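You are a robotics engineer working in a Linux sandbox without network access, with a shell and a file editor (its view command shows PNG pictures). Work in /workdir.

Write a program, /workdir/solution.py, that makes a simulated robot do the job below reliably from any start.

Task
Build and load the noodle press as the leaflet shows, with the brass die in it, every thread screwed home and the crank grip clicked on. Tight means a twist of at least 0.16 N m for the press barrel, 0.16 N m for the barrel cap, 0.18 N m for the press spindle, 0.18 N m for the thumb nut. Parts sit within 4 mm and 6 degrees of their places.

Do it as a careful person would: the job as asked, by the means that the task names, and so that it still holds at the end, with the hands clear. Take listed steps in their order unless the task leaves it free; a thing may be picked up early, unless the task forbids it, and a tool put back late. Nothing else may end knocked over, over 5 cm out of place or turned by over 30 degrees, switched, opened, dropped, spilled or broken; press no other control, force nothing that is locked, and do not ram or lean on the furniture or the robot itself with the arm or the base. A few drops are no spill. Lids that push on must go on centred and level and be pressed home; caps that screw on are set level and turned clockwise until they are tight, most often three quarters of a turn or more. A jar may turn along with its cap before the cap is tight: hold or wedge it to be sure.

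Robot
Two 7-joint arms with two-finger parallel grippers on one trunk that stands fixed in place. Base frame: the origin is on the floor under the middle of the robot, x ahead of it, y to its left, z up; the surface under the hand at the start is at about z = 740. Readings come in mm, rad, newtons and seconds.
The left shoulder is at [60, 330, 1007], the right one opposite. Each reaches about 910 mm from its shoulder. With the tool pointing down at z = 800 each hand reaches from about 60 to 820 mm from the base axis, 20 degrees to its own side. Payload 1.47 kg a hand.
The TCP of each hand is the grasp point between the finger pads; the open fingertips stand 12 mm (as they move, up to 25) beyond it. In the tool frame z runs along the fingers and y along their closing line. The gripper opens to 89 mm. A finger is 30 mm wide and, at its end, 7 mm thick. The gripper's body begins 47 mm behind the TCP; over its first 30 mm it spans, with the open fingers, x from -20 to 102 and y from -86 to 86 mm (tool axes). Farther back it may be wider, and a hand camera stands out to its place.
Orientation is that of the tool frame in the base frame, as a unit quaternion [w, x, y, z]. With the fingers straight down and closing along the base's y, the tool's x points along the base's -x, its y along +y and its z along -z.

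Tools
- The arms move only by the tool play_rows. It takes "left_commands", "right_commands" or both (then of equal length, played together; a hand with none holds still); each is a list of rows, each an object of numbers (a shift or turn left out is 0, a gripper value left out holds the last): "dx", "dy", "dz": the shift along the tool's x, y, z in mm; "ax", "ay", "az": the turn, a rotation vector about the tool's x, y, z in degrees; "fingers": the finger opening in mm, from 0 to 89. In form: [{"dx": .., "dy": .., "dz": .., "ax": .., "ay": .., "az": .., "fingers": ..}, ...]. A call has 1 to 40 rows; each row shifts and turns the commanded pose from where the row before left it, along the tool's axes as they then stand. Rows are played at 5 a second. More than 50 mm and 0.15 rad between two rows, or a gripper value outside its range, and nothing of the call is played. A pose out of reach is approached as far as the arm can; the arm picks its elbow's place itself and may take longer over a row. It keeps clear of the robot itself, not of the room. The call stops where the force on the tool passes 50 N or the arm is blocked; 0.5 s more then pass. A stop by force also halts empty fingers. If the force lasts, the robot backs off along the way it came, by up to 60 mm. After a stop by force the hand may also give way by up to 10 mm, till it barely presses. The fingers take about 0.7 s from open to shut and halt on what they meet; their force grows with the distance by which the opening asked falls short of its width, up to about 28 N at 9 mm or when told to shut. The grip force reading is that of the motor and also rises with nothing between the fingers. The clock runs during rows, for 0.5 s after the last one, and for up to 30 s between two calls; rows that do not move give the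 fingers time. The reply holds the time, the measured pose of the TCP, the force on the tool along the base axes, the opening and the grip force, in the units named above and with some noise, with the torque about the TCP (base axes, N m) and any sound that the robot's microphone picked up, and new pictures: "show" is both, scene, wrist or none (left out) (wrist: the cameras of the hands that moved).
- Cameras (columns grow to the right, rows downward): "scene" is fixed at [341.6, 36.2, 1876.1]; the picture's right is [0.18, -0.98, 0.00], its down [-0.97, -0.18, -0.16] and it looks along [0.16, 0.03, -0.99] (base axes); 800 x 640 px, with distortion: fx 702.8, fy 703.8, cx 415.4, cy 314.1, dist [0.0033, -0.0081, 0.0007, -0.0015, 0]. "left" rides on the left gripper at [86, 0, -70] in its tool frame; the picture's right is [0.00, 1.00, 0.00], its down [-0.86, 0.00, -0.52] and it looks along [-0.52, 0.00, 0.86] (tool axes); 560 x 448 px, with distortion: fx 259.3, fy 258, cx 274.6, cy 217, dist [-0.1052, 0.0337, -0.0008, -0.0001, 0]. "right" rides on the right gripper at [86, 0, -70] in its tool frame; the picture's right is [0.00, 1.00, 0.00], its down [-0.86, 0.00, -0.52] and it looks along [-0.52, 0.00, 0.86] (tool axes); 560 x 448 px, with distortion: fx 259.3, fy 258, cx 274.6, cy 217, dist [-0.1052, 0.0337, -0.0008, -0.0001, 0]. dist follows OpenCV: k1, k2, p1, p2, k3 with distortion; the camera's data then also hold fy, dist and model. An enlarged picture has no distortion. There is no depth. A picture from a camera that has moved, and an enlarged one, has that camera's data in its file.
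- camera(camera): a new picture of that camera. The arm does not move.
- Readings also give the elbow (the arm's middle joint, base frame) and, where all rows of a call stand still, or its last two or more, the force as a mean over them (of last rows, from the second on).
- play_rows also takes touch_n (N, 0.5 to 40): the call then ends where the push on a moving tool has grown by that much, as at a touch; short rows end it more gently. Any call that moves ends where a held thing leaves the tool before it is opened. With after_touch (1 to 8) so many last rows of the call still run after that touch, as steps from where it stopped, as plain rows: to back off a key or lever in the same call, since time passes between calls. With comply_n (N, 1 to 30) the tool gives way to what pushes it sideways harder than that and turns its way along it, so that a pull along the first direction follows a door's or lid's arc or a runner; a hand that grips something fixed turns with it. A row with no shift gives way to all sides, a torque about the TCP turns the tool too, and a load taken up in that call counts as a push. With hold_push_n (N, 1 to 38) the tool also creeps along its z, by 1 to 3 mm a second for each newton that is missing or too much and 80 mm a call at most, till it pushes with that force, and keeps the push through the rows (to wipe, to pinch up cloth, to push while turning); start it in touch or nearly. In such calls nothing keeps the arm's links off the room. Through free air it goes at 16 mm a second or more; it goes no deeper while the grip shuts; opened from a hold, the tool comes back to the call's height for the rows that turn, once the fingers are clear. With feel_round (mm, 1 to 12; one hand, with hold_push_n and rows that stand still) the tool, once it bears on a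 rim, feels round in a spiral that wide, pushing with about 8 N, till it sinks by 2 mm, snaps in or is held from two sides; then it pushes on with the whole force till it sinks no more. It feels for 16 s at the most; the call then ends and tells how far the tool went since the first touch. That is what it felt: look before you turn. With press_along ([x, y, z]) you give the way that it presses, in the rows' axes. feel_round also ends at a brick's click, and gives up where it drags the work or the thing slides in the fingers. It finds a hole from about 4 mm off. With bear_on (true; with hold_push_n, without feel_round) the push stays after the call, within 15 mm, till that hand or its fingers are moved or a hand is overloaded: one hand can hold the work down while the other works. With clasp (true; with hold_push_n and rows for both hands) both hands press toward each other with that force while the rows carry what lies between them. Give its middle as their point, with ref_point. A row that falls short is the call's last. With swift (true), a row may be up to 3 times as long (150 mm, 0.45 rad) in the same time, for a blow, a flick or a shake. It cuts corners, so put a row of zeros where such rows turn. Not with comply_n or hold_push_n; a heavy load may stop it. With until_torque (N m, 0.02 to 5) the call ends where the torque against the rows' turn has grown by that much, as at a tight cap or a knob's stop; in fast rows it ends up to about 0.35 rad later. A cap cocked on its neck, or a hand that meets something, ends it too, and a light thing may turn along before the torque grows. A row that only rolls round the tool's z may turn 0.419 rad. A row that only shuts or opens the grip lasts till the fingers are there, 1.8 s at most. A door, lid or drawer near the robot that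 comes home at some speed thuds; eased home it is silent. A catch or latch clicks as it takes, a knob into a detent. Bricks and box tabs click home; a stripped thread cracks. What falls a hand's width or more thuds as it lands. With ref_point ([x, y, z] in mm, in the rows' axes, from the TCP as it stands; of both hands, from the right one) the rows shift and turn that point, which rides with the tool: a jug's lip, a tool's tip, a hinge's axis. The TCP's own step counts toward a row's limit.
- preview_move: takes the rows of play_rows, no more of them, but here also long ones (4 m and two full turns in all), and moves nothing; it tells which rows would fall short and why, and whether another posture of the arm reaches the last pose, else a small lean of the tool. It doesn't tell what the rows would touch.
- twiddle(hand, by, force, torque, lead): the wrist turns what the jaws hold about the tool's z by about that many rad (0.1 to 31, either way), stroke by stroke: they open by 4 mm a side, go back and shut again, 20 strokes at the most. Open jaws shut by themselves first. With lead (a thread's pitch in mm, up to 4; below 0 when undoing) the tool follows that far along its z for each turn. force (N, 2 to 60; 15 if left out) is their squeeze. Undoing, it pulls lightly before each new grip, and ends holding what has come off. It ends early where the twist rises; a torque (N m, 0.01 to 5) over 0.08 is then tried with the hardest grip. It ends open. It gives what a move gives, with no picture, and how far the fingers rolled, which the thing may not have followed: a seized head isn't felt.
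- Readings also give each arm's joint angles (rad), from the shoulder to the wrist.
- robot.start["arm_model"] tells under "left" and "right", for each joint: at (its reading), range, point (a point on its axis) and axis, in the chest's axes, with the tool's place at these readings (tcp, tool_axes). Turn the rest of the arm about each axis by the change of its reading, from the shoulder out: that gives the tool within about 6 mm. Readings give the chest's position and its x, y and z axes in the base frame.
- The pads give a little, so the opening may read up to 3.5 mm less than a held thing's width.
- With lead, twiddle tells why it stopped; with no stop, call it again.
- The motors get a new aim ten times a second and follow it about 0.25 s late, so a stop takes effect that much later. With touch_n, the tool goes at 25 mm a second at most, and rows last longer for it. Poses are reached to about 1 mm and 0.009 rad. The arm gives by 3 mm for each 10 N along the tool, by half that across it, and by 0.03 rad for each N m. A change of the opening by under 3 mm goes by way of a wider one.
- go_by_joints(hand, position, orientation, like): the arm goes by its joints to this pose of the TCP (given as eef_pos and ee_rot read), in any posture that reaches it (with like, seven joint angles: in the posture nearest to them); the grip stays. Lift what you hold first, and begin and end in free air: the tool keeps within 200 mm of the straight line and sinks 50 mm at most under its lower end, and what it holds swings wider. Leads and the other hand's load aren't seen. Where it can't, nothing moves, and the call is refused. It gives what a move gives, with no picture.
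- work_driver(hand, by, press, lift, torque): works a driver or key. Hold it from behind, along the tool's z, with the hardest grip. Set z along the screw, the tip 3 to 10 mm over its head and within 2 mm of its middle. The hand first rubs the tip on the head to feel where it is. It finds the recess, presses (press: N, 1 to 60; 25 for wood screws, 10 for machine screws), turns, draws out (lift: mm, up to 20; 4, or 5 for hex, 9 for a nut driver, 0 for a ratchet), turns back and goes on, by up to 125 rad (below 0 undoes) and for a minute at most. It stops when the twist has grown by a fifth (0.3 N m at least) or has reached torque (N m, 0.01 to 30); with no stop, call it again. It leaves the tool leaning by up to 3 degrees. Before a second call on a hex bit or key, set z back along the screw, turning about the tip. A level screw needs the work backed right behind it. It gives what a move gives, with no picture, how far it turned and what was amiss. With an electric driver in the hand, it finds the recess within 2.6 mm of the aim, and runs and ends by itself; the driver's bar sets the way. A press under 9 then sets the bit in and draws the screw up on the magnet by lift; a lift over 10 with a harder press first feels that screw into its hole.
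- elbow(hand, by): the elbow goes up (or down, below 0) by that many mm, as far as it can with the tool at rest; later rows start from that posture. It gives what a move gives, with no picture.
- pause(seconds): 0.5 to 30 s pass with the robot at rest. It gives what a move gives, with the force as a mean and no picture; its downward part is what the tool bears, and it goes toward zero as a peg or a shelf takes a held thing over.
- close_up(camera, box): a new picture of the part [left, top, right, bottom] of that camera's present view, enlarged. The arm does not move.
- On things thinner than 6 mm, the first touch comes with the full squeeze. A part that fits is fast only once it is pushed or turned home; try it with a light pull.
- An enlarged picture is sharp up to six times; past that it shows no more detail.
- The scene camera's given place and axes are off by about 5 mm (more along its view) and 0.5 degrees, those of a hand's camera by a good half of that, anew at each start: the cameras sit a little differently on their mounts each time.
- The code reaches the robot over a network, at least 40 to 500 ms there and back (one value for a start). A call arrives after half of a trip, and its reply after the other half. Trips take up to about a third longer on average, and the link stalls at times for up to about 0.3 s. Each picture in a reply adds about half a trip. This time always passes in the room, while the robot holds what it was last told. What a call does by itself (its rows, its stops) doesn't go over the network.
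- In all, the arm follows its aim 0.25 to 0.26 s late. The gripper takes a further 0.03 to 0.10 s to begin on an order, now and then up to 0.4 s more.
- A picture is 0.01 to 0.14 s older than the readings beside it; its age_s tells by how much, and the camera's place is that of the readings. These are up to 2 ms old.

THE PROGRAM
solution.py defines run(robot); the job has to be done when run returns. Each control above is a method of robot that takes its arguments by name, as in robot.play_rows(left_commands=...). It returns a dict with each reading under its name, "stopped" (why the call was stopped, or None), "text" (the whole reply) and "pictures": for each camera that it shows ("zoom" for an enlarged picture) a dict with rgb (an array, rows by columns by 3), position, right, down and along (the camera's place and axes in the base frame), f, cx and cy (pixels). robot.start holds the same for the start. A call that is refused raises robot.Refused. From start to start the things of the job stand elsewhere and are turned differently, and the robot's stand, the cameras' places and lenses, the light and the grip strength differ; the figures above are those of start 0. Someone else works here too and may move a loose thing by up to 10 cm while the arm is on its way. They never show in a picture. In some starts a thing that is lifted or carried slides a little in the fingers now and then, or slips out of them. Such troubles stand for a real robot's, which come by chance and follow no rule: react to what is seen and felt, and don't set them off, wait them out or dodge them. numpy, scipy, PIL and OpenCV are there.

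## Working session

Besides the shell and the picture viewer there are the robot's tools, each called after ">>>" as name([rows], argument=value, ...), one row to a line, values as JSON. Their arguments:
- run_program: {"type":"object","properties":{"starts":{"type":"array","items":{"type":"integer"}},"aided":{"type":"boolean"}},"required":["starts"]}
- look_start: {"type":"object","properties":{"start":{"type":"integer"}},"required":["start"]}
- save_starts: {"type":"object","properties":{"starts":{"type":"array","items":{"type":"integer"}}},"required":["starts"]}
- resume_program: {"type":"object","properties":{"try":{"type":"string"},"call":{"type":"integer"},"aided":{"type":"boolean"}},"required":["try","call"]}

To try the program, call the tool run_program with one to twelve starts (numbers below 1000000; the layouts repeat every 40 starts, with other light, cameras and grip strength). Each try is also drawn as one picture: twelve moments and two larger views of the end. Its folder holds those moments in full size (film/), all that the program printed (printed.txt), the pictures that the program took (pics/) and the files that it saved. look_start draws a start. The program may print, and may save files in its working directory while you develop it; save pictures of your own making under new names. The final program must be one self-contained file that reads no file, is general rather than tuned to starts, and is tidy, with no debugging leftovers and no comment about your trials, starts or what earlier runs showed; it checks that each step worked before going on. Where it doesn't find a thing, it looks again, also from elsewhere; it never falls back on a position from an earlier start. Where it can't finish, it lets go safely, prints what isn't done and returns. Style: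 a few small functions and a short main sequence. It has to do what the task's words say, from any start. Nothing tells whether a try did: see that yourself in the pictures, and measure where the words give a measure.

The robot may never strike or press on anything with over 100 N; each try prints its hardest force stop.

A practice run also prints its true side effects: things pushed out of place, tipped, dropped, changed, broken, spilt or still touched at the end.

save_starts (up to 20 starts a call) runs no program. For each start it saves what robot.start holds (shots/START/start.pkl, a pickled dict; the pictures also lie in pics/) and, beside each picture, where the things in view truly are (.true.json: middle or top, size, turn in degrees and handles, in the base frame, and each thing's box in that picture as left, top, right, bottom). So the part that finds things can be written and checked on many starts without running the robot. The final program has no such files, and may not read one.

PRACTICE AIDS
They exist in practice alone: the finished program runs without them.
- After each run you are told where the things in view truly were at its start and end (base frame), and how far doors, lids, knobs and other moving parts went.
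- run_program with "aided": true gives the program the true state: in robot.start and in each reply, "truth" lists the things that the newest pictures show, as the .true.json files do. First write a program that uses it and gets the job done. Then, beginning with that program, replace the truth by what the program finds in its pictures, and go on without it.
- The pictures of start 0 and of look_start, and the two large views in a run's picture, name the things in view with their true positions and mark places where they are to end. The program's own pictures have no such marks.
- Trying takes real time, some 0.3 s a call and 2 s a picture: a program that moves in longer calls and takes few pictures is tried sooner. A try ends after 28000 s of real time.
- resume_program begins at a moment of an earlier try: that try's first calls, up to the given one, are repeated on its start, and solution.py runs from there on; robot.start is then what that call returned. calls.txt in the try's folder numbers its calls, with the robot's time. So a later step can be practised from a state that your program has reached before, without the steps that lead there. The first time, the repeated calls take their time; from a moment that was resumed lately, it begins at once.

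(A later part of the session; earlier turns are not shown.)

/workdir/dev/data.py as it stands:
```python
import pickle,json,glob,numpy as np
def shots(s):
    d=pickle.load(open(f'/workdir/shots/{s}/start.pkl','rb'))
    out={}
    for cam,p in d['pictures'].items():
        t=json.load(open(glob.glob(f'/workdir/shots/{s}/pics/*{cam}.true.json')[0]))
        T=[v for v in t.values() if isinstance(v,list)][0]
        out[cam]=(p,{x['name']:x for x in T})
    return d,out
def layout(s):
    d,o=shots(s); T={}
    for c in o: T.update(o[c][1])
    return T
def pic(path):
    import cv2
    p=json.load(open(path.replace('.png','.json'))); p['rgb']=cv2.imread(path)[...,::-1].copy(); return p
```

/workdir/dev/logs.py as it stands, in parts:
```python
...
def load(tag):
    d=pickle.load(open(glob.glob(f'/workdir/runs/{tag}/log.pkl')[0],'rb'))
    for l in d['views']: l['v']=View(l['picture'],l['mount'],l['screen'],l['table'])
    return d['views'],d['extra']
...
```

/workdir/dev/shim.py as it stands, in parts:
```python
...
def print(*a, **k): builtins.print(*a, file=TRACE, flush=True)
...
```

View /workdir/dev/hidden.png

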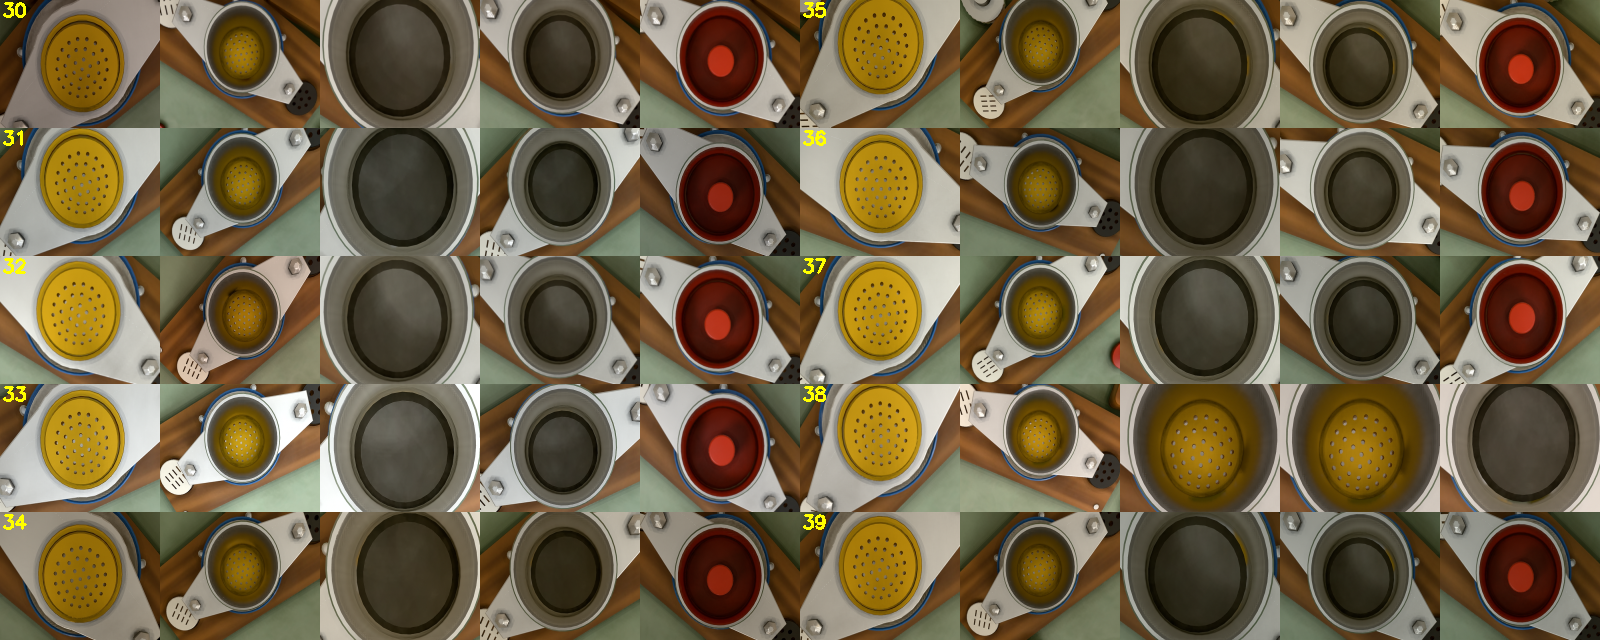

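>>> run_program(starts=[240,241,242,243,244,245,246,247,248,249,250,251])

```text
start 240: the program ran to its end; ended at 1202 s after 591 calls; force stops 0; side effects: none; picture: runs/051_start240/film.png
truly, at the start (base frame, mm): catch bowl middle [391.0, 216.0, 763.0], turned -60.0 degrees; fine die middle [484.0, 483.0, 747.0], turned 169.0 degrees; slotted die middle [661.0, 257.0, 747.0], turned -3.0 degrees; coarse die middle [580.0, 239.0, 747.0], turned -93.0 degrees; rice dough middle [341.0, -232.0, 769.0], turned -139.0 degrees; press piston middle [699.0, -209.0, 755.0], turned 46.0 degrees; press crank middle [603.0, -245.0, 759.0], turned -179.0 degrees; press barrel middle [648.0, 358.0, 792.0], turned -26.0 degrees; barrel cap middle [834.0, -15.0, 754.0], turned 0.0 degrees; press spindle middle [658.0, 54.0, 799.0], turned -111.0 degrees; thumb nut middle [736.0, 38.0, 747.0], turned 93.0 degrees; crank grip middle [628.0, -26.0, 791.0], turned -111.0 degrees; dough saucer middle [490.0, -180.0, 747.0], turned -90.0 degrees; spindle rack middle [642.0, 12.0, 761.0], turned -111.0 degrees
truly, at the end (base frame, mm): catch bowl middle [517.0, 50.0, 783.0], turned -120.0 degrees; slotted die middle [515.0, 166.0, 762.0], turned 132.0 degrees; coarse die middle [515.0, -64.0, 762.0], turned -123.0 degrees; press crank middle [514.0, 16.0, 1047.0], turned -91.0 degrees; press barrel middle [515.0, 50.0, 898.0], turned 125.0 degrees; barrel cap middle [515.0, 50.0, 953.0], turned 30.0 degrees; press spindle middle [515.0, 50.0, 1001.0], turned -167.0 degrees; thumb nut middle [515.0, 50.0, 1048.0], turned 111.0 degrees; crank grip middle [513.0, -20.0, 1061.0], turned -147.0 degrees
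The press is built and loaded.

start 241: the program ran to its end; ended at 1439 s after 706 calls; force stops 0; side effects: none; picture: runs/051_start241/film.png
truly, at the start (base frame, mm): catch bowl middle [371.0, 175.0, 763.0], turned -103.0 degrees; fine die middle [653.0, 138.0, 747.0], turned -89.0 degrees; slotted die middle [549.0, 338.0, 747.0], turned -172.0 degrees; coarse die middle [619.0, 251.0, 747.0], turned 90.0 degrees; rice dough middle [377.0, -244.0, 769.0], turned 168.0 degrees; press piston middle [803.0, -287.0, 755.0], turned 12.0 degrees; press crank middle [643.0, -295.0, 759.0], turned 87.0 degrees; press barrel middle [377.0, -43.0, 792.0], turned 158.0 degrees; barrel cap middle [375.0, -374.0, 754.0], turned -113.0 degrees; press spindle middle [661.0, -65.0, 799.0], turned -101.0 degrees; thumb nut middle [733.0, -177.0, 747.0], turned 70.0 degrees; crank grip middle [644.0, -148.0, 791.0], turned -101.0 degrees; dough saucer middle [490.0, -280.0, 747.0], turned -90.0 degrees; spindle rack middle [652.0, -109.0, 761.0], turned -101.0 degrees
truly, at the end (base frame, mm): catch bowl middle [516.0, -50.0, 783.0], turned -165.0 degrees; slotted die middle [515.0, 64.0, 762.0], turned -95.0 degrees; coarse die middle [514.0, -166.0, 762.0], turned -20.0 degrees; press crank middle [514.0, -84.0, 1047.0], turned -91.0 degrees; press barrel middle [515.0, -50.0, 898.0], turned -21.0 degrees; barrel cap middle [515.0, -50.0, 953.0], turned -66.0 degrees; press spindle middle [515.0, -50.0, 1001.0], turned -136.0 degrees; thumb nut middle [515.0, -50.0, 1048.0], turned 59.0 degrees; crank grip middle [513.0, -120.0, 1061.0], turned -150.0 degrees
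Trying again, because the coarse die slipped out of the fingers.
Trying again, because the barrel cap is not where it was.
The press is built and loaded.

start 242: the program ran to its end; ended at 1435 s after 690 calls; force stops 0; side effects: none; picture: runs/051_start242/film.png
truly, at the start (base frame, mm): catch bowl middle [413.0, 20.0, 763.0], turned 165.0 degrees; fine die middle [803.0, 312.0, 747.0], turned -118.0 degrees; slotted die middle [681.0, 452.0, 747.0], turned 48.0 degrees; coarse die middle [448.0, 208.0, 747.0], turned -26.0 degrees; rice dough middle [705.0, -296.0, 769.0], turned 23.0 degrees; press piston middle [478.0, -233.0, 755.0], turned 68.0 degrees; press crank middle [579.0, -249.0, 759.0], turned 67.0 degrees; press barrel middle [669.0, 273.0, 792.0], turned -137.0 degrees; barrel cap middle [673.0, 137.0, 754.0], turned 75.0 degrees; press spindle middle [702.0, -40.0, 799.0], turned -89.0 degrees; thumb nut middle [841.0, 75.0, 747.0], turned 118.0 degrees; crank grip middle [703.0, -125.0, 791.0], turned -89.0 degrees; dough saucer middle [540.0, -130.0, 747.0], turned -90.0 degrees
truly, at the end (base frame, mm): catch bowl middle [567.0, 100.0, 783.0], turned -163.0 degrees; slotted die middle [565.0, 215.0, 762.0], turned -72.0 degrees; coarse die middle [566.0, -15.0, 762.0], turned -131.0 degrees; press crank middle [565.0, 66.0, 1047.0], turned -89.0 degrees; press barrel middle [565.0, 100.0, 898.0], turned 14.0 degrees; barrel cap middle [565.0, 100.0, 953.0], turned 57.0 degrees; press spindle middle [565.0, 100.0, 1001.0], turned -136.0 degrees; thumb nut middle [565.0, 100.0, 1048.0], turned 81.0 degrees; crank grip middle [566.0, 30.0, 1061.0], turned -72.0 degrees
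Trying again, because the catch bowl is not where it was.
The press is built and loaded.

start 243: the program ran to its end; ended at 1455 s after 601 calls; force stops 0; side effects: none; picture: runs/051_start243/film.png
truly, at the start (base frame, mm): catch bowl middle [413.0, 246.0, 763.0], turned 161.0 degrees; fine die middle [640.0, -2.0, 747.0], turned -60.0 degrees; slotted die middle [542.0, 298.0, 747.0], turned 37.0 degrees; coarse die middle [537.0, 147.0, 747.0], turned -52.0 degrees; rice dough middle [379.0, -95.0, 769.0], turned -126.0 degrees; press piston middle [324.0, -363.0, 755.0], turned 97.0 degrees; press crank middle [801.0, -360.0, 759.0], turned -50.0 degrees; press barrel middle [358.0, 94.0, 792.0], turned -3.0 degrees; barrel cap middle [678.0, -507.0, 754.0], turned 107.0 degrees; press spindle middle [667.0, -172.0, 799.0], turned -111.0 degrees; thumb nut middle [740.0, -144.0, 747.0], turned 171.0 degrees; crank grip middle [636.0, -251.0, 791.0], turned -111.0 degrees; dough saucer middle [490.0, -330.0, 747.0], turned -90.0 degrees; spindle rack middle [651.0, -214.0, 761.0], turned -111.0 degrees
truly, at the end (base frame, mm): catch bowl middle [517.0, -100.0, 783.0], turned 59.0 degrees; fine die middle [514.0, -101.0, 852.0], turned -59.0 degrees; slotted die middle [515.0, 16.0, 762.0], turned 127.0 degrees; coarse die middle [515.0, -215.0, 762.0], turned -22.0 degrees; rice dough middle [515.0, -100.0, 888.0], turned -97.0 degrees; press crank middle [514.0, -134.0, 1047.0], turned -91.0 degrees; press barrel middle [515.0, -100.0, 898.0], turned 147.0 degrees; barrel cap middle [515.0, -100.0, 953.0], turned 152.0 degrees; press spindle middle [515.0, -100.0, 1001.0], turned -139.0 degrees; thumb nut middle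 [515.0, -100.0, 1048.0], turned 102.0 degrees; crank grip middle [513.0, -170.0, 1061.0], turned -105.0 degrees
The press is built and loaded.

start 244: the program ran to its end; ended at 1487 s after 588 calls; force stops 0; side effects: none; picture: runs/051_start244/film.png
truly, at the start (base frame, mm): catch bowl middle [388.0, 207.0, 763.0], turned -14.0 degrees; fine die middle [682.0, 288.0, 747.0], turned -52.0 degrees; slotted die middle [544.0, 390.0, 747.0], turned 78.0 degrees; coarse die middle [595.0, 233.0, 747.0], turned -98.0 degrees; rice dough middle [676.0, 102.0, 769.0], turned 151.0 degrees; press piston middle [643.0, -258.0, 755.0], turned -128.0 degrees; press crank middle [365.0, -352.0, 759.0], turned -76.0 degrees; press barrel middle [559.0, 484.0, 792.0], turned 15.0 degrees; barrel cap middle [563.0, -417.0, 754.0], turned -16.0 degrees; press spindle middle [720.0, -6.0, 799.0], turned -110.0 degrees; thumb nut middle [581.0, -178.0, 747.0], turned 156.0 degrees; crank grip middle [691.0, -86.0, 791.0], turned -110.0 degrees; dough saucer middle [490.0, -180.0, 747.0], turned -90.0 degrees; spindle rack middle [705.0, -49.0, 761.0], turned -110.0 degrees
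truly, at the end (base frame, mm): catch bowl middle [517.0, 50.0, 783.0], turned -70.0 degrees; slotted die middle [515.0, 164.0, 762.0], turned -21.0 degrees; coarse die middle [514.0, -65.0, 762.0], turned 143.0 degrees; press crank middle [514.0, 16.0, 1047.0], turned -91.0 degrees; press barrel middle [515.0, 50.0, 898.0], turned 150.0 degrees; barrel cap middle [515.0, 50.0, 953.0], turned 49.0 degrees; press spindle middle [515.0, 50.0, 1001.0], turned -139.0 degrees; thumb nut middle [515.0, 50.0, 1048.0], turned 155.0 degrees; crank grip middle [513.0, -20.0, 1061.0], turned -105.0 degrees
Trying again, because the barrel cap slipped out of the fingers.
The press is built and loaded.

start 245: the program ran to its end; ended at 2103 s after 829 calls; force stops 0; side effects: none; picture: runs/051_start245/film.png
truly, at the start (base frame, mm): catch bowl middle [517.0, 178.0, 763.0], turned 106.0 degrees; fine die middle [681.0, 73.0, 747.0], turned -98.0 degrees; slotted die middle [502.0, 291.0, 747.0], turned 89.0 degrees; coarse die middle [639.0, 162.0, 747.0], turned -145.0 degrees; rice dough middle [325.0, -332.0, 769.0], turned -43.0 degrees; press piston middle [462.0, -439.0, 755.0], turned -90.0 degrees; press crank middle [673.0, -35.0, 759.0], turned 158.0 degrees; press barrel middle [574.0, 391.0, 792.0], turned -173.0 degrees; barrel cap middle [594.0, -284.0, 754.0], turned -101.0 degrees; press spindle middle [701.0, -121.0, 799.0], turned -82.0 degrees; thumb nut middle [795.0, -48.0, 747.0], turned -10.0 degrees; crank grip middle [713.0, -205.0, 791.0], turned -82.0 degrees; dough saucer middle [490.0, -280.0, 747.0], turned -90.0 degrees
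truly, at the end (base frame, mm): catch bowl middle [517.0, -50.0, 783.0], turned 43.0 degrees; slotted die middle [515.0, 65.0, 762.0], turned 14.0 degrees; coarse die middle [515.0, -164.0, 762.0], turned 140.0 degrees; press crank middle [516.0, -84.0, 1047.0], turned -88.0 degrees; press barrel middle [515.0, -50.0, 898.0], turned -39.0 degrees; barrel cap middle [515.0, -50.0, 953.0], turned -66.0 degrees; press spindle middle [515.0, -50.0, 1001.0], turned -126.0 degrees; thumb nut middle [515.0, -50.0, 1048.0], turned -64.0 degrees; crank grip middle [518.0, -120.0, 1061.0], turned -60.0 degrees
Trying again, because not found: press crank.
Trying again, because not found: press crank.
Trying again, because not found: press crank.
Trying again, because the thumb nut can't be set aside.
The press is built and loaded.

start 246: the program ran to its end; ended at 1436 s after 728 calls; force stops 0; side effects: none; picture: runs/051_start246/film.png
truly, at the start (base frame, mm): catch bowl middle [353.0, -5.0, 763.0], turned -77.0 degrees; fine die middle [443.0, 244.0, 747.0], turned 149.0 degrees; slotted die middle [617.0, 225.0, 747.0], turned 73.0 degrees; coarse die middle [645.0, 114.0, 747.0], turned -126.0 degrees; rice dough middle [306.0, -166.0, 769.0], turned 113.0 degrees; press piston middle [638.0, -400.0, 755.0], turned -3.0 degrees; press crank middle [532.0, -476.0, 759.0], turned 92.0 degrees; press barrel middle [665.0, -143.0, 792.0], turned -14.0 degrees; barrel cap middle [785.0, -121.0, 754.0], turned -104.0 degrees; press spindle middle [620.0, -240.0, 799.0], turned -66.0 degrees; thumb nut middle [819.0, -284.0, 747.0], turned 18.0 degrees; crank grip middle [655.0, -318.0, 791.0], turned -66.0 degrees; dough saucer middle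 [490.0, -330.0, 747.0], turned -90.0 degrees; spindle rack middle [638.0, -281.0, 761.0], turned -66.0 degrees
truly, at the end (base frame, mm): catch bowl middle [517.0, -100.0, 783.0], turned -109.0 degrees; slotted die middle [515.0, 14.0, 762.0], turned 9.0 degrees; coarse die middle [516.0, -215.0, 762.0], turned -81.0 degrees; rice dough middle [514.0, -100.0, 888.0], turned -60.0 degrees; press crank middle [516.0, -134.0, 1047.0], turned -89.0 degrees; press barrel middle [515.0, -100.0, 898.0], turned -178.0 degrees; barrel cap middle [515.0, -100.0, 953.0], turned -88.0 degrees; press spindle middle [515.0, -100.0, 1001.0], turned -94.0 degrees; thumb nut middle [515.0, -100.0, 1048.0], turned 25.0 degrees; crank grip middle [516.0, -170.0, 1061.0], turned -59.0 degrees
Trying again, because the rice dough slipped out of the fingers.
Trying again, because the thumb nut slipped out of the fingers.
The press is built and loaded.

start 247: the program ran to its end; ended at 1244 s after 596 calls; force stops 0; side effects: none; picture: runs/051_start247/film.png
truly, at the start (base frame, mm): catch bowl middle [602.0, 195.0, 763.0], turned 3.0 degrees; fine die middle [783.0, -75.0, 747.0], turned -128.0 degrees; slotted die middle [744.0, 265.0, 747.0], turned 37.0 degrees; coarse die middle [698.0, 56.0, 747.0], turned 171.0 degrees; rice dough middle [493.0, -326.0, 769.0], turned -157.0 degrees; press piston middle [624.0, -348.0, 755.0], turned 65.0 degrees; press crank middle [743.0, -190.0, 759.0], turned -174.0 degrees; press barrel middle [497.0, 322.0, 792.0], turned -131.0 degrees; barrel cap middle [745.0, -282.0, 754.0], turned -83.0 degrees; press spindle middle [616.0, -139.0, 799.0], turned -81.0 degrees; thumb nut middle [643.0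, -19.0, 747.0], turned -117.0 degrees; crank grip middle [629.0, -223.0, 791.0], turned -81.0 degrees; dough saucer middle [490.0, -230.0, 747.0], turned -90.0 degrees; spindle rack middle [623.0, -183.0, 761.0], turned -81.0 degrees
truly, at the end (base frame, mm): catch bowl middle [517.0, 0.0, 783.0], turned -98.0 degrees; slotted die middle [515.0, 114.0, 762.0], turned -40.0 degrees; coarse die middle [514.0, -115.0, 762.0], turned -111.0 degrees; press crank middle [515.0, -34.0, 1047.0], turned -91.0 degrees; press barrel middle [515.0, 0.0, 898.0], turned 19.0 degrees; barrel cap middle [515.0, 0.0, 953.0], turned -52.0 degrees; press spindle middle [515.0, 0.0, 1001.0], turned -124.0 degrees; thumb nut middle [515.0, 0.0, 1048.0], turned -70.0 degrees; crank grip middle [514.0, -70.0, 1061.0], turned -58.0 degrees
Trying again, because the coarse die is not where it was.
The press is built and loaded.

start 248: the program ran to its end; ended at 1187 s after 582 calls; force stops 0; side effects: none; picture: runs/051_start248/film.png
truly, at the start (base frame, mm): catch bowl middle [400.0, 144.0, 763.0], turned 37.0 degrees; fine die middle [637.0, -37.0, 747.0], turned -84.0 degrees; slotted die middle [616.0, 75.0, 747.0], turned -135.0 degrees; coarse die middle [619.0, 244.0, 747.0], turned 27.0 degrees; rice dough middle [640.0, -354.0, 769.0], turned 173.0 degrees; press piston middle [490.0, -427.0, 755.0], turned 84.0 degrees; press crank middle [380.0, -147.0, 759.0], turned 150.0 degrees; press barrel middle [734.0, 149.0, 792.0], turned -10.0 degrees; barrel cap middle [723.0, -11.0, 754.0], turned 175.0 degrees; press spindle middle [654.0, -117.0, 799.0], turned -85.0 degrees; thumb nut middle [598.0, -469.0, 747.0], turned -28.0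 degrees; crank grip middle [661.0, -202.0, 791.0], turned -85.0 degrees; dough saucer middle [490.0, -280.0, 747.0], turned -90.0 degrees; spindle rack middle [658.0, -162.0, 761.0], turned -85.0 degrees
truly, at the end (base frame, mm): catch bowl middle [517.0, -50.0, 783.0], turned -22.0 degrees; slotted die middle [515.0, 65.0, 762.0], turned -45.0 degrees; coarse die middle [516.0, -164.0, 762.0], turned -90.0 degrees; press crank middle [514.0, -84.0, 1047.0], turned -92.0 degrees; press barrel middle [515.0, -50.0, 898.0], turned 140.0 degrees; barrel cap middle [515.0, -50.0, 953.0], turned 158.0 degrees; press spindle middle [515.0, -50.0, 1001.0], turned -126.0 degrees; thumb nut middle [515.0, -50.0, 1048.0], turned -10.0 degrees; crank grip middle [513.0, -120.0, 1061.0], turned -59.0 degrees
The press is built and loaded.

start 249: the program ran to its end; ended at 1296 s after 625 calls; force stops 0; side effects: none; picture: runs/051_start249/film.png
truly, at the start (base frame, mm): catch bowl middle [562.0, 488.0, 763.0], turned -138.0 degrees; fine die middle [734.0, 225.0, 747.0], turned -80.0 degrees; slotted die middle [286.0, 152.0, 747.0], turned 107.0 degrees; coarse die middle [679.0, 360.0, 747.0], turned 119.0 degrees; rice dough middle [852.0, -254.0, 769.0], turned 130.0 degrees; press piston middle [289.0, -59.0, 755.0], turned -1.0 degrees; press crank middle [689.0, -10.0, 759.0], turned 144.0 degrees; press barrel middle [511.0, 298.0, 792.0], turned -11.0 degrees; barrel cap middle [582.0, -344.0, 754.0], turned 59.0 degrees; press spindle middle [615.0, -142.0, 799.0], turned -82.0 degrees; thumb nut middle [783.0, -162.0, 747.0], turned 55.0 degrees; crank grip middle [626.0, -227.0, 791.0], turned -82.0 degrees; dough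 saucer middle [490.0, -230.0, 747.0], turned -90.0 degrees; spindle rack middle [621.0, -187.0, 761.0], turned -82.0 degrees
truly, at the end (base frame, mm): catch bowl middle [516.0, 0.0, 783.0], turned 113.0 degrees; slotted die middle [514.0, 114.0, 762.0], turned 142.0 degrees; coarse die middle [514.0, -115.0, 762.0], turned 179.0 degrees; press piston middle [515.0, 1.0, 932.0], turned 31.0 degrees; press crank middle [515.0, -34.0, 1047.0], turned -90.0 degrees; press barrel middle [515.0, 0.0, 898.0], turned 141.0 degrees; barrel cap middle [515.0, 0.0, 953.0], turned 85.0 degrees; press spindle middle [515.0, 0.0, 1001.0], turned -123.0 degrees; thumb nut middle [515.0, 0.0, 1048.0], turned 46.0 degrees; crank grip middle [515.0, -70.0, 1061.0], turned -58.0 degrees
The press is built and loaded.

start 250: the program ran to its end; ended at 1486 s after 627 calls; force stops 0; side effects: none; picture: runs/051_start250/film.png
truly, at the start (base frame, mm): catch bowl middle [384.0, 182.0, 763.0], turned -116.0 degrees; fine die middle [783.0, -39.0, 747.0], turned 104.0 degrees; slotted die middle [364.0, 326.0, 747.0], turned 47.0 degrees; coarse die middle [718.0, 278.0, 747.0], turned 37.0 degrees; rice dough middle [395.0, -60.0, 769.0], turned 166.0 degrees; press piston middle [623.0, -443.0, 755.0], turned 131.0 degrees; press crank middle [757.0, -311.0, 759.0], turned 97.0 degrees; press barrel middle [570.0, 393.0, 792.0], turned -164.0 degrees; barrel cap middle [512.0, -515.0, 754.0], turned 57.0 degrees; press spindle middle [651.0, -150.0, 799.0], turned -97.0 degrees; thumb nut middle [702.0, 73.0, 747.0], turned 22.0 degrees; crank grip middle [640.0, -234.0, 791.0], turned -97.0 degrees; dough saucer middle [490.0, -280.0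, 747.0], turned -90.0 degrees; spindle rack middle [645.0, -195.0, 761.0], turned -97.0 degrees
truly, at the end (base frame, mm): catch bowl middle [517.0, -50.0, 783.0], turned -171.0 degrees; slotted die middle [515.0, 63.0, 762.0], turned 122.0 degrees; coarse die middle [514.0, -166.0, 762.0], turned -54.0 degrees; press crank middle [514.0, -84.0, 1047.0], turned -91.0 degrees; press barrel middle [515.0, -50.0, 898.0], turned -29.0 degrees; barrel cap middle [515.0, -50.0, 953.0], turned 102.0 degrees; press spindle middle [515.0, -50.0, 1001.0], turned -139.0 degrees; thumb nut middle [515.0, -50.0, 1048.0], turned -2.0 degrees; crank grip middle [514.0, -120.0, 1061.0], turned -74.0 degrees
The press is built and loaded.

start 251: the program ran to its end; ended at 1459 s after 704 calls; force stops 0; side effects: none; picture: runs/051_start251/film.png
truly, at the start (base frame, mm): catch bowl middle [548.0, 215.0, 763.0], turned -89.0 degrees; fine die middle [736.0, 93.0, 747.0], turned 179.0 degrees; slotted die middle [767.0, 172.0, 747.0], turned -178.0 degrees; coarse die middle [665.0, 408.0, 747.0], turned -149.0 degrees; rice dough middle [447.0, 34.0, 769.0], turned -146.0 degrees; press piston middle [477.0, -359.0, 755.0], turned 29.0 degrees; press crank middle [324.0, -142.0, 759.0], turned -126.0 degrees; press barrel middle [477.0, 376.0, 792.0], turned -98.0 degrees; barrel cap middle [673.0, -194.0, 754.0], turned 180.0 degrees; press spindle middle [702.0, -1.0, 799.0], turned -61.0 degrees; thumb nut middle [857.0, -152.0, 747.0], turned 125.0 degrees; crank grip middle [743.0, -75.0, 791.0], turned -61.0 degrees; dough saucer middle [540.0, -230.0, 747.0], turned -90.0 degrees
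truly, at the end (base frame, mm): catch bowl middle [567.0, 0.0, 783.0], turned -106.0 degrees; slotted die middle [564.0, 114.0, 762.0], turned 129.0 degrees; coarse die middle [564.0, -116.0, 762.0], turned 137.0 degrees; rice dough middle [565.0, -1.0, 888.0], turned -139.0 degrees; press crank middle [564.0, -34.0, 1047.0], turned -91.0 degrees; press barrel middle [565.0, 0.0, 898.0], turned 52.0 degrees; barrel cap middle [565.0, 0.0, 953.0], turned -166.0 degrees; press spindle middle [565.0, 0.0, 1001.0], turned -109.0 degrees; thumb nut middle [565.0, 0.0, 1048.0], turned 115.0 degrees; crank grip middle [563.0, -70.0, 1061.0], turned -120.0 degrees
Trying again, because the slotted die slipped out of the fingers.
The press is built and loaded.
```

```bash
cd /workdir; ls runs/051_start245/pics/*.png | head -60 | xargs -n1 basename | tr '\n' ' '; python - <<'EOF'
import cv2, glob, numpy as np
fs = sorted(glob.glob('/workdir/runs/051_start245/pics/*.png'))
fs = [f for f in fs if not f.split('/')[-1].startswith('000')][:7]
print(fs)
ims = [cv2.imread(f) for f in fs]
a = cv2.resize(ims[0][120:344, 300:580], (560, 448), interpolation=cv2.INTER_CUBIC)
cv2.imwrite('/workdir/dev/m245.png', np.vstack([np.hstack([a, ims[3], ims[4]]), np.hstack([cv2.resize(ims[0], (560, 448)), ims[5], ims[6]])]))
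EOF
```

```text
000_left.png 000_right.png 000_scene.png 009_scene.png 011_left.png 014_right.png 018_left.png 026_right.png 033_left.png 040_right.png 044_scene.png 046_left.png 049_right.png 053_left.png 060_right.png 067_left.png 073_right.png 082_scene.png 084_left.png 087_right.png 091_left.png 097_right.png 103_left.png 109_right.png 113_scene.png 115_left.png 117_right.png 121_left.png 127_right.png 133_left.png 138_right.png 146_scene.png 148_left.png 150_right.png 154_left.png 160_right.png 165_left.png 171_right.png 174_scene.png 176_left.png 178_right.png 181_left.png 187_right.png 193_left.png 198_right.png 206_scene.png 208_left.png 210_right.png 213_left.png 219_right.png 225_left.png 230_right.png 237_left.png 240_left.png 243_left.png 247_left.png 250_left.png 256_right.png 259_right.png 263_right.png ['/workdir/runs/051_start245/pics/009_scene.png', '/workdir/runs/051_start245/pics/011_left.png', '/workdir/runs/051_start245/pics/014_right.png', '/workdir/runs/051_start245/pics/018_left.png', '/workdir/runs/051_start245/pics/026_right.png', '/workdir/runs/051_start245/pics/033_left.png', '/workdir/runs/051_start245/pics/040_right.png']
```

View /workdir/dev/m245.png

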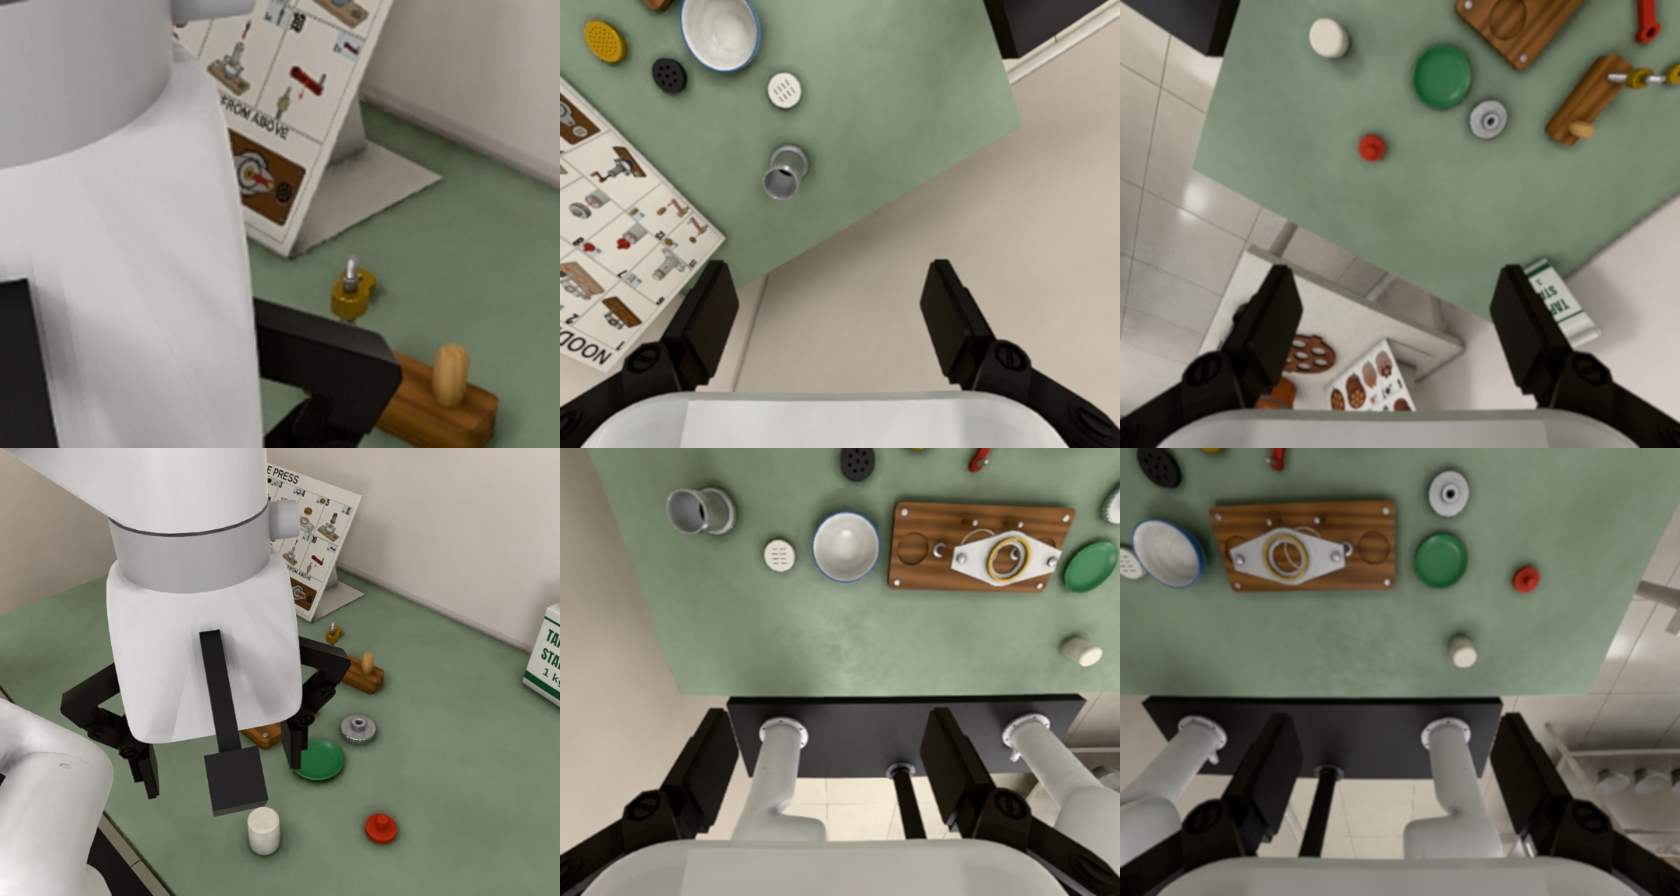

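>>> save_starts(starts=[30,31,32,33,34,35,36,37,38,39,245])

```text
shots/30: start.pkl, pics/000_scene.true.json, pics/000_right.true.json, pics/000_left.true.json
shots/31: start.pkl, pics/000_scene.true.json, pics/000_right.true.json, pics/000_left.true.json
shots/32: start.pkl, pics/000_scene.true.json, pics/000_right.true.json, pics/000_left.true.json
shots/33: start.pkl, pics/000_scene.true.json, pics/000_right.true.json, pics/000_left.true.json
shots/34: start.pkl, pics/000_scene.true.json, pics/000_right.true.json, pics/000_left.true.json
shots/35: start.pkl, pics/000_scene.true.json, pics/000_right.true.json, pics/000_left.true.json
shots/36: start.pkl, pics/000_scene.true.json, pics/000_right.true.json, pics/000_left.true.json
shots/37: start.pkl, pics/000_scene.true.json, pics/000_right.true.json, pics/000_left.true.json
shots/38: start.pkl, pics/000_scene.true.json, pics/000_right.true.json, pics/000_left.true.json
shots/39: start.pkl, pics/000_scene.true.json, pics/000_right.true.json, pics/000_left.true.json
shots/245: start.pkl, pics/000_scene.true.json, pics/000_right.true.json, pics/000_left.true.json
```

```bash
cd /workdir; cat dev/tplan.py | head -50; python - <<'EOF'
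import json, glob, numpy as np
seen = {}
for f in glob.glob('/workdir/shots/*/pics/*scene.json') + glob.glob('/workdir/runs/0[45]*/pics/000_scene.json'):
    s = int(f.split('/')[3].split('start')[-1]); j = json.load(open(f)); seen[s] = (np.round(j['position']).astype(int).tolist(), np.round(j['along'], 2).tolist(), round(j['f']))
for s in sorted(seen, key=lambda s: (s % 40, s)): print(s % 40, s, *seen[s])
EOF
```

```text
"""offline planning test on the true layouts"""
import sys,time,pickle,re
from core import *
from data import *
np.set_printoptions(precision=0,suppress=True,linewidth=200)
class R: pass
def true_layout(s):
    L=layout(s); P={}
    extra=EXTRA.get(s,{})
    for n,t in L.items():
        c=t['centre']
        if n=='press crank': P[n]=frame((c[0],c[1],740),t['yaw'])@frame((-34,0,0))
        elif n=='dough saucer': P['saucer']=frame((c[0],c[1],740)); P['stand']=frame((c[0]+25,c[1]+230,760))
        elif n not in SHAPES: pass
        else: P[n]=frame((c[0],c[1],t['foot_top_z'][0]))
    if 'stand' not in P: P['stand']=frame((*extra,760)); P['saucer']=frame((extra[0]-25,extra[1]-230,740))
    a,b=P['press spindle'][:3,3],P['crank grip'][:3,3]
    P['rack']=frame((a[0],a[1],740),heading(a-b))@frame((-44.6,0,0))
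    return P
EXTRA={7:(515,0),25:(565,0)}
def bench_of(s):
    d,o=shots(s); r=R(); r.start=d; b=Bench(r)
    if s==17:
        pl=Plan(View(o['scene'][0])); q=max(pl.search(SHAPES['stand'],rests('stand')),key=first)[1]; EXTRA[17]=(515 if q[0,3]<540 else 565,round(q[1,3]/50)*50)
    b.poses=true_layout(s)
    for c in o: b.tall&=Plan(View(o[c][0])).blocked(b.shape(b.poses))
    for a in b.arms: a.stance=a.parking.copy(); a.stand=b.poses['stand']
    return b
def do(b,n,spot,out):
    ch=choose(b,n,spot)
    if not ch: return False
    _,pick,hold=ch; arm=pick.arm
    w1=route(arm,b.relief(),pick.hover,hold.width+SLACK)
    del b.poses[n]; rel=b.relief(); place=place_approach(b,arm,rel,hold,spot)
    w2=route(arm,rel,place.hover,hold.width,hold.points(),pick.hover)
    b.poses[n]=tidied(n,tools(place.stance)@hold.pose) if spot is not None else seat(b,arm,n,STEPS[n].seat)
    w3=route(arm,b.relief(),arm.parking,hold.width+SLACK,start=place.hover); b.racked.discard(n)
    out.append(f"{n.split()[-1][:4]} {arm.side[0]}{pick.stance[4]+.01:.0f}/{pick.cost:.0f}+{place.cost:.0f}"+('' if w1 else ' NOWAY1')+('' if w2 else ' NOWAY2')+('' if w3 else ' NOWAY3')+('' if spot is None else f' ->{spot[:2]} w{hold.width}'))
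    if spot is None and STEPS[n].lead and not any(best_approach(a,b.relief(n),holds(n)[0],alike(n,seat(b,a,n,STEPS[n].rest))) for a in b.arms): out.append('**NOSCREW**')
    return True
def room(b,n,out,margin=0):
    for o in in_the_way(b,n,margin):
        if not any(do(b,o,sp,out) for sp in spare_spots(b,o)): out.append(f'**cannot stage {o}**')
if __name__=='__main__':
  for s in eval(sys.argv[1]):
    b=bench_of(s); t0=time.time(); out=[]
    for n,st in STEPS.items():
        if n=='press barrel':
            for m in list(STEPS)[5:]: room(b,m,out,12*(b.poses[m][0,3]>b.poses['stand'][0,3] and m not in IN_RACK))
        room(b,n,out)
0 0 [342, 36, 1876] [0.16, 0.03, -0.99] 703
0 40 [173, -82, 2185] [0.28, 0.1, -0.95] 881
0 120 [189, 295, 2192] [0.22, -0.09, -0.97] 881
0 160 [342, 153, 1879] [0.16, 0.04, -0.99] 588
0 200 [144, 265, 2184] [0.25, -0.07, -0.97] 881
0 240 [334, 112, 1878] [0.2, -0.06, -0.98] 555
1 1 [294, -250, 1863] [0.18, 0.25, -0.95] 620
1 41 [196, -51, 2227] [0.21, 0.02, -0.98] 881
1 121 [319, 138, 1881] [0.19, -0.07, -0.98] 581
1 161 [287, -273, 1855] [0.2, 0.29, -0.94] 653
1 201 [267, -109, 1881] [0.27, 0.11, -0.96] 742
1 241 [184, -155, 2218] [0.26, 0.11, -0.96] 881
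2 2 [338, -79, 1942] [0.24, 0.15, -0.96] 624
2 42 [123, 336, 2244] [0.28, -0.12, -0.95] 881
2 122 [342, 122, 1958] [0.16, 0.04, -0.99] 610
2 162 [294, 319, 1924] [0.26, -0.16, -0.95] 677
2 202 [70, -660, 1470] [0.54, 0.61, -0.58] 881
2 242 [166, -320, 2210] [0.31, 0.31, -0.9] 881
3 3 [224, -280, 1880] [0.28, 0.22, -0.93] 676
3 43 [103, -380, 2195] [0.3, 0.24, -0.92] 881
3 123 [252, -160, 1907] [0.26, 0.1, -0.96] 718
3 163 [130, 574, 1608] [0.51, -0.46, -0.73] 660
3 203 [288, 233, 1871] [0.31, -0.22, -0.93] 638
3 243 [203, -997, 1165] [0.36, 0.88, -0.3] 732
4 4 [306, 371, 1892] [0.15, -0.26, -0.95] 611
4 44 [111, 342, 2230] [0.23, -0.21, -0.95] 787
4 124 [176, 209, 2270] [0.18, -0.12, -0.98] 792
4 164 [293, -47, 1945] [0.14, 0.04, -0.99] 579
4 204 [280, -281, 1894] [0.16, 0.31, -0.94] 591
4 244 [318, 411, 1879] [0.15, -0.31, -0.94] 630
5 5 [284, -280, 1820] [0.21, 0.29, -0.93] 596
5 45 [84, -150, 2154] [0.35, 0.07, -0.94] 881
5 125 [277, -292, 1814] [0.21, 0.3, -0.93] 597
5 165 [300, -74, 1862] [0.25, 0.04, -0.97] 807
5 205 [324, 73, 1865] [0.19, -0.03, -0.98] 806
5 245 [46, -676, 1416] [0.55, 0.56, -0.62] 746
6 6 [225, -298, 1915] [0.32, 0.19, -0.93] 711
6 46 [284, -288, 1930] [0.21, 0.18, -0.96] 568
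6 126 [281, 93, 1938] [0.2, -0.12, -0.97] 625
6 166 [65, -16, 1885] [0.34, -0.06, -0.94] 680
6 206 [263, -274, 1929] [0.29, 0.18, -0.94] 690
6 246 [113, -314, 2251] [0.31, 0.13, -0.94] 881
7 7 [239, -285, 1931] [0.32, 0.27, -0.91] 803
7 47 [276, -143, 1957] [0.31, 0.12, -0.94] 873
7 127 [241, 237, 2192] [0.28, -0.12, -0.95] 881
7 167 [144, -236, 2162] [0.36, 0.18, -0.91] 881
7 207 [359, 65, 1879] [0.2, 0.01, -0.98] 774
7 247 [304, -559, 1673] [0.34, 0.5, -0.8] 714
8 8 [90, -374, 2213] [0.31, 0.26, -0.91] 881
8 48 [66, -293, 2222] [0.33, 0.18, -0.93] 881
8 128 [217, 69, 1906] [0.23, 0.01, -0.97] 670
8 168 [216, 361, 2200] [0.21, -0.23, -0.95] 881
8 208 [105, -110, 2250] [0.27, 0.03, -0.96] 881
8 248 [276, -156, 1929] [0.22, 0.1, -0.97] 648
9 9 [348, 60, 1881] [0.2, 0.04, -0.98] 742
9 49 [353, 214, 1874] [0.2, -0.03, -0.98] 682
9 129 [344, -106, 1860] [0.26, 0.18, -0.95] 684
9 169 [273, -106, 1840] [0.31, 0.18, -0.93] 698
9 209 [182, -192, 2167] [0.29, 0.22, -0.93] 881
9 249 [186, -599, 1995] [0.29, 0.48, -0.83] 868
10 10 [-58, -678, 2072] [0.37, 0.45, -0.82] 881
10 50 [249, -87, 1962] [0.24, 0.03, -0.97] 775
10 130 [282, 262, 1917] [0.25, -0.14, -0.96] 606
10 170 [196, -241, 1932] [0.31, 0.23, -0.92] 714
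10 210 [62, 59, 2268] [0.29, -0.04, -0.96] 881
10 250 [185, -269, 1923] [0.31, 0.25, -0.92] 692
11 11 [96, 459, 2220] [0.3, -0.26, -0.92] 877
11 51 [-354, -875, 2245] [0.48, 0.49, -0.73] 881
11 131 [330, 151, 1973] [0.11, -0.0, -0.99] 667
11 171 [269, -138, 1953] [0.22, 0.15, -0.96] 561
11 211 [269, -148, 1952] [0.22, 0.16, -0.96] 562
11 251 [280, -47, 1967] [0.19, 0.05, -0.98] 571
12 12 [464, -297, 1797] [0.16, 0.33, -0.93] 630
12 52 [185, -102, 2144] [0.32, 0.09, -0.94] 881
12 132 [335, -42, 1829] [0.27, 0.04, -0.96] 783
12 172 [270, -320, 1924] [0.33, 0.32, -0.89] 855
12 212 [342, -74, 1964] [0.23, 0.07, -0.97] 848
13 13 [104, -103, 2254] [0.24, -0.0, -0.97] 881
13 53 [219, 8, 1914] [0.19, 0.01, -0.98] 660
13 133 [132, 35, 1885] [0.27, -0.04, -0.96] 636
13 173 [30, -393, 2204] [0.29, 0.27, -0.92] 881
13 213 [204, -390, 1881] [0.18, 0.33, -0.93] 643
14 14 [323, 191, 1927] [0.22, -0.09, -0.97] 513
14 54 [321, -39, 1944] [0.18, 0.02, -0.98] 617
14 134 [273, 120, 2008] [0.22, -0.03, -0.97] 577
14 174 [151, -91, 2264] [0.25, 0.05, -0.97] 881
14 214 [274, 35, 1936] [0.2, 0.05, -0.98] 663
15 15 [294, -146, 1872] [0.28, 0.1, -0.95] 731
15 55 [291, -127, 1874] [0.28, 0.11, -0.95] 734
15 135 [315, 185, 1864] [0.26, -0.13, -0.96] 643
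15 175 [175, 238, 2185] [0.29, -0.15, -0.94] 881
15 215 [160, 268, 2174] [0.31, -0.17, -0.94] 881
16 16 [249, -189, 1844] [0.31, 0.19, -0.93] 758
16 56 [255, 104, 1876] [0.28, 0.01, -0.96] 590
16 136 [202, -350, 2160] [0.28, 0.29, -0.91] 881
16 176 [150, -267, 2171] [0.31, 0.21, -0.93] 881
16 216 [203, -341, 1878] [0.34, 0.34, -0.88] 799
17 17 [335, -19, 1967] [0.22, 0.07, -0.97] 847
17 57 [196, 441, 2105] [0.28, -0.27, -0.92] 881
17 137 [391, 312, 1816] [0.23, -0.2, -0.95] 734
17 177 [186, 352, 2125] [0.31, -0.17, -0.93] 881
17 217 [401, 156, 1842] [0.17, -0.04, -0.98] 712
18 18 [365, -171, 1973] [0.25, 0.14, -0.96] 738
18 58 [325, 53, 1967] [0.23, -0.01, -0.97] 593
18 138 [303, 540, 1781] [0.38, -0.43, -0.82] 728
18 178 [361, 90, 1970] [0.22, -0.04, -0.97] 561
18 218 [232, -344, 2278] [0.26, 0.23, -0.94] 862
19 19 [345, -720, 1706] [0.21, 0.54, -0.81] 622
19 59 [154, -1482, 1946] [0.28, 0.74, -0.62] 881
19 139 [75, -338, 2236] [0.37, 0.17, -0.91] 881
19 179 [417, -409, 1891] [0.15, 0.3, -0.94] 582
19 219 [-13, -1047, 2306] [0.31, 0.52, -0.79] 881
20 20 [408, 262, 1876] [0.25, -0.25, -0.94] 694
20 60 [420, -63, 1948] [0.1, 0.01, -0.99] 658
21 21 [398, 15, 1867] [0.22, -0.03, -0.98] 750
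21 61 [415, -194, 1867] [0.23, 0.17, -0.96] 703
21 101 [366, -119, 1924] [0.24, 0.04, -0.97] 832
22 22 [211, -457, 2193] [0.24, 0.24, -0.94] 853
23 23 [275, 329, 1850] [0.31, -0.19, -0.93] 709
23 103 [214, 199, 2225] [0.23, -0.06, -0.97] 881
24 24 [123, 411, 2200] [0.32, -0.14, -0.94] 881
24 104 [203, -180, 1868] [0.35, 0.21, -0.91] 729
25 25 [258, 668, 1766] [0.37, -0.52, -0.77] 772
25 105 [219, -90, 2045] [0.3, 0.07, -0.95] 845
26 26 [240, -394, 2250] [0.23, 0.22, -0.95] 809
26 66 [348, -103, 1944] [0.16, 0.02, -0.99] 685
26 106 [333, -286, 1927] [0.22, 0.21, -0.95] 637
27 27 [162, -164, 2186] [0.32, 0.19, -0.93] 881
27 107 [203, -184, 2194] [0.29, 0.21, -0.93] 881
28 28 [363, 126, 1844] [0.22, -0.08, -0.97] 696
28 68 [386, -132, 1881] [0.21, 0.06, -0.98] 763
29 29 [275, -91, 1834] [0.25, -0.01, -0.97] 804
29 109 [206, -356, 2160] [0.28, 0.21, -0.94] 881
30 30 [230, 128, 1813] [0.31, -0.11, -0.94] 616
31 31 [241, -26, 1928] [0.25, 0.05, -0.97] 741
32 32 [290, -50, 1908] [0.2, -0.05, -0.98] 643
33 33 [326, 63, 1927] [0.16, -0.01, -0.99] 714
34 34 [350, 293, 1913] [0.09, -0.08, -0.99] 569
35 35 [108, -267, 2199] [0.34, 0.19, -0.92] 881
36 36 [350, 14, 1924] [0.19, 0.01, -0.98] 596
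37 37 [336, -124, 1917] [0.22, 0.07, -0.97] 773
38 38 [361, -290, 1910] [0.18, 0.2, -0.96] 618
39 39 [100, 344, 2168] [0.32, -0.19, -0.93] 881
```

```bash
cd /workdir; python - <<'EOF'
import cv2, glob, numpy as np
d = '/workdir/runs/051_start245/pics/'
e = sorted(glob.glob('/workdir/runs/051_start243/pics/*.png')); print([f.split('/')[-1] for f in e[:16]])
ims = [cv2.resize(cv2.imread(f), (560, 448)) for f in (d + '011_left.png', d + '014_right.png', e[3])]
cv2.imwrite('/workdir/dev/m245.png', np.hstack(ims))
EOF
grep -v "play_rows" runs/051_start245/calls.txt | sed -n 48,110p | awk '{printf "%s:%s:%s ", $1, $2, $4}'
```

```text
['000_left.png', '000_right.png', '000_scene.png', '009_scene.png', '012_left.png', '015_right.png', '019_left.png', '024_left.png', '028_left.png', '031_left.png', '036_left.png', '040_left.png', '048_right.png', '052_right.png', '055_right.png', '059_right.png']
108:397.9:camera 110:407.0:go_by_joints 113:415.0:go_by_joints 115:419.6:camera 117:424.2:camera 119:436.1:camera 120:448.6:go_by_joints 122:453.5:camera 125:469.4:go_by_joints 127:474.3:camera 130:491.7:go_by_joints 132:493.8:camera 135:509.1:go_by_joints 137:511.3:camera 140:523.8:camera 142:527.3:camera 144:537.2:camera 145:546.2:go_by_joints 147:551.1:camera 150:565.4:go_by_joints 152:570.3:camera 155:585.7:go_by_joints 157:588.0:camera 160:601.3:go_by_joints 162:603.4:camera 164:612.1:go_by_joints 167:620.0:go_by_joints 169:624.7:camera 171:629.2:camera 173:639.8:camera 174:650.5:go_by_joints 176:655.4:camera 179:670.8:go_by_joints 181:675.7:camera 184:692.9:go_by_joints 186:695.2:camera 189:709.3:go_by_joints 191:711.6:camera 194:726.8:go_by_joints 197:732.4:camera 200:736.7:camera 203:740.8:camera 205:745.3:elbow 207:746.4:camera 210:750.6:camera 213:759.2:go_by_joints 216:764.6:camera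 219:768.9:camera 222:773.0:camera 225:777.1:camera 227:781.5:elbow 229:782.6:camera 234:798.9:go_by_joints 237:803.1:camera 242:810.6:close_up 257:831.2:close_up 270:851.9:close_up 274:858.2:camera 278:862.3:close_up 290:879.8:close_up 305:902.5:close_up 309:908.1:camera 313:911.8:close_up 
```

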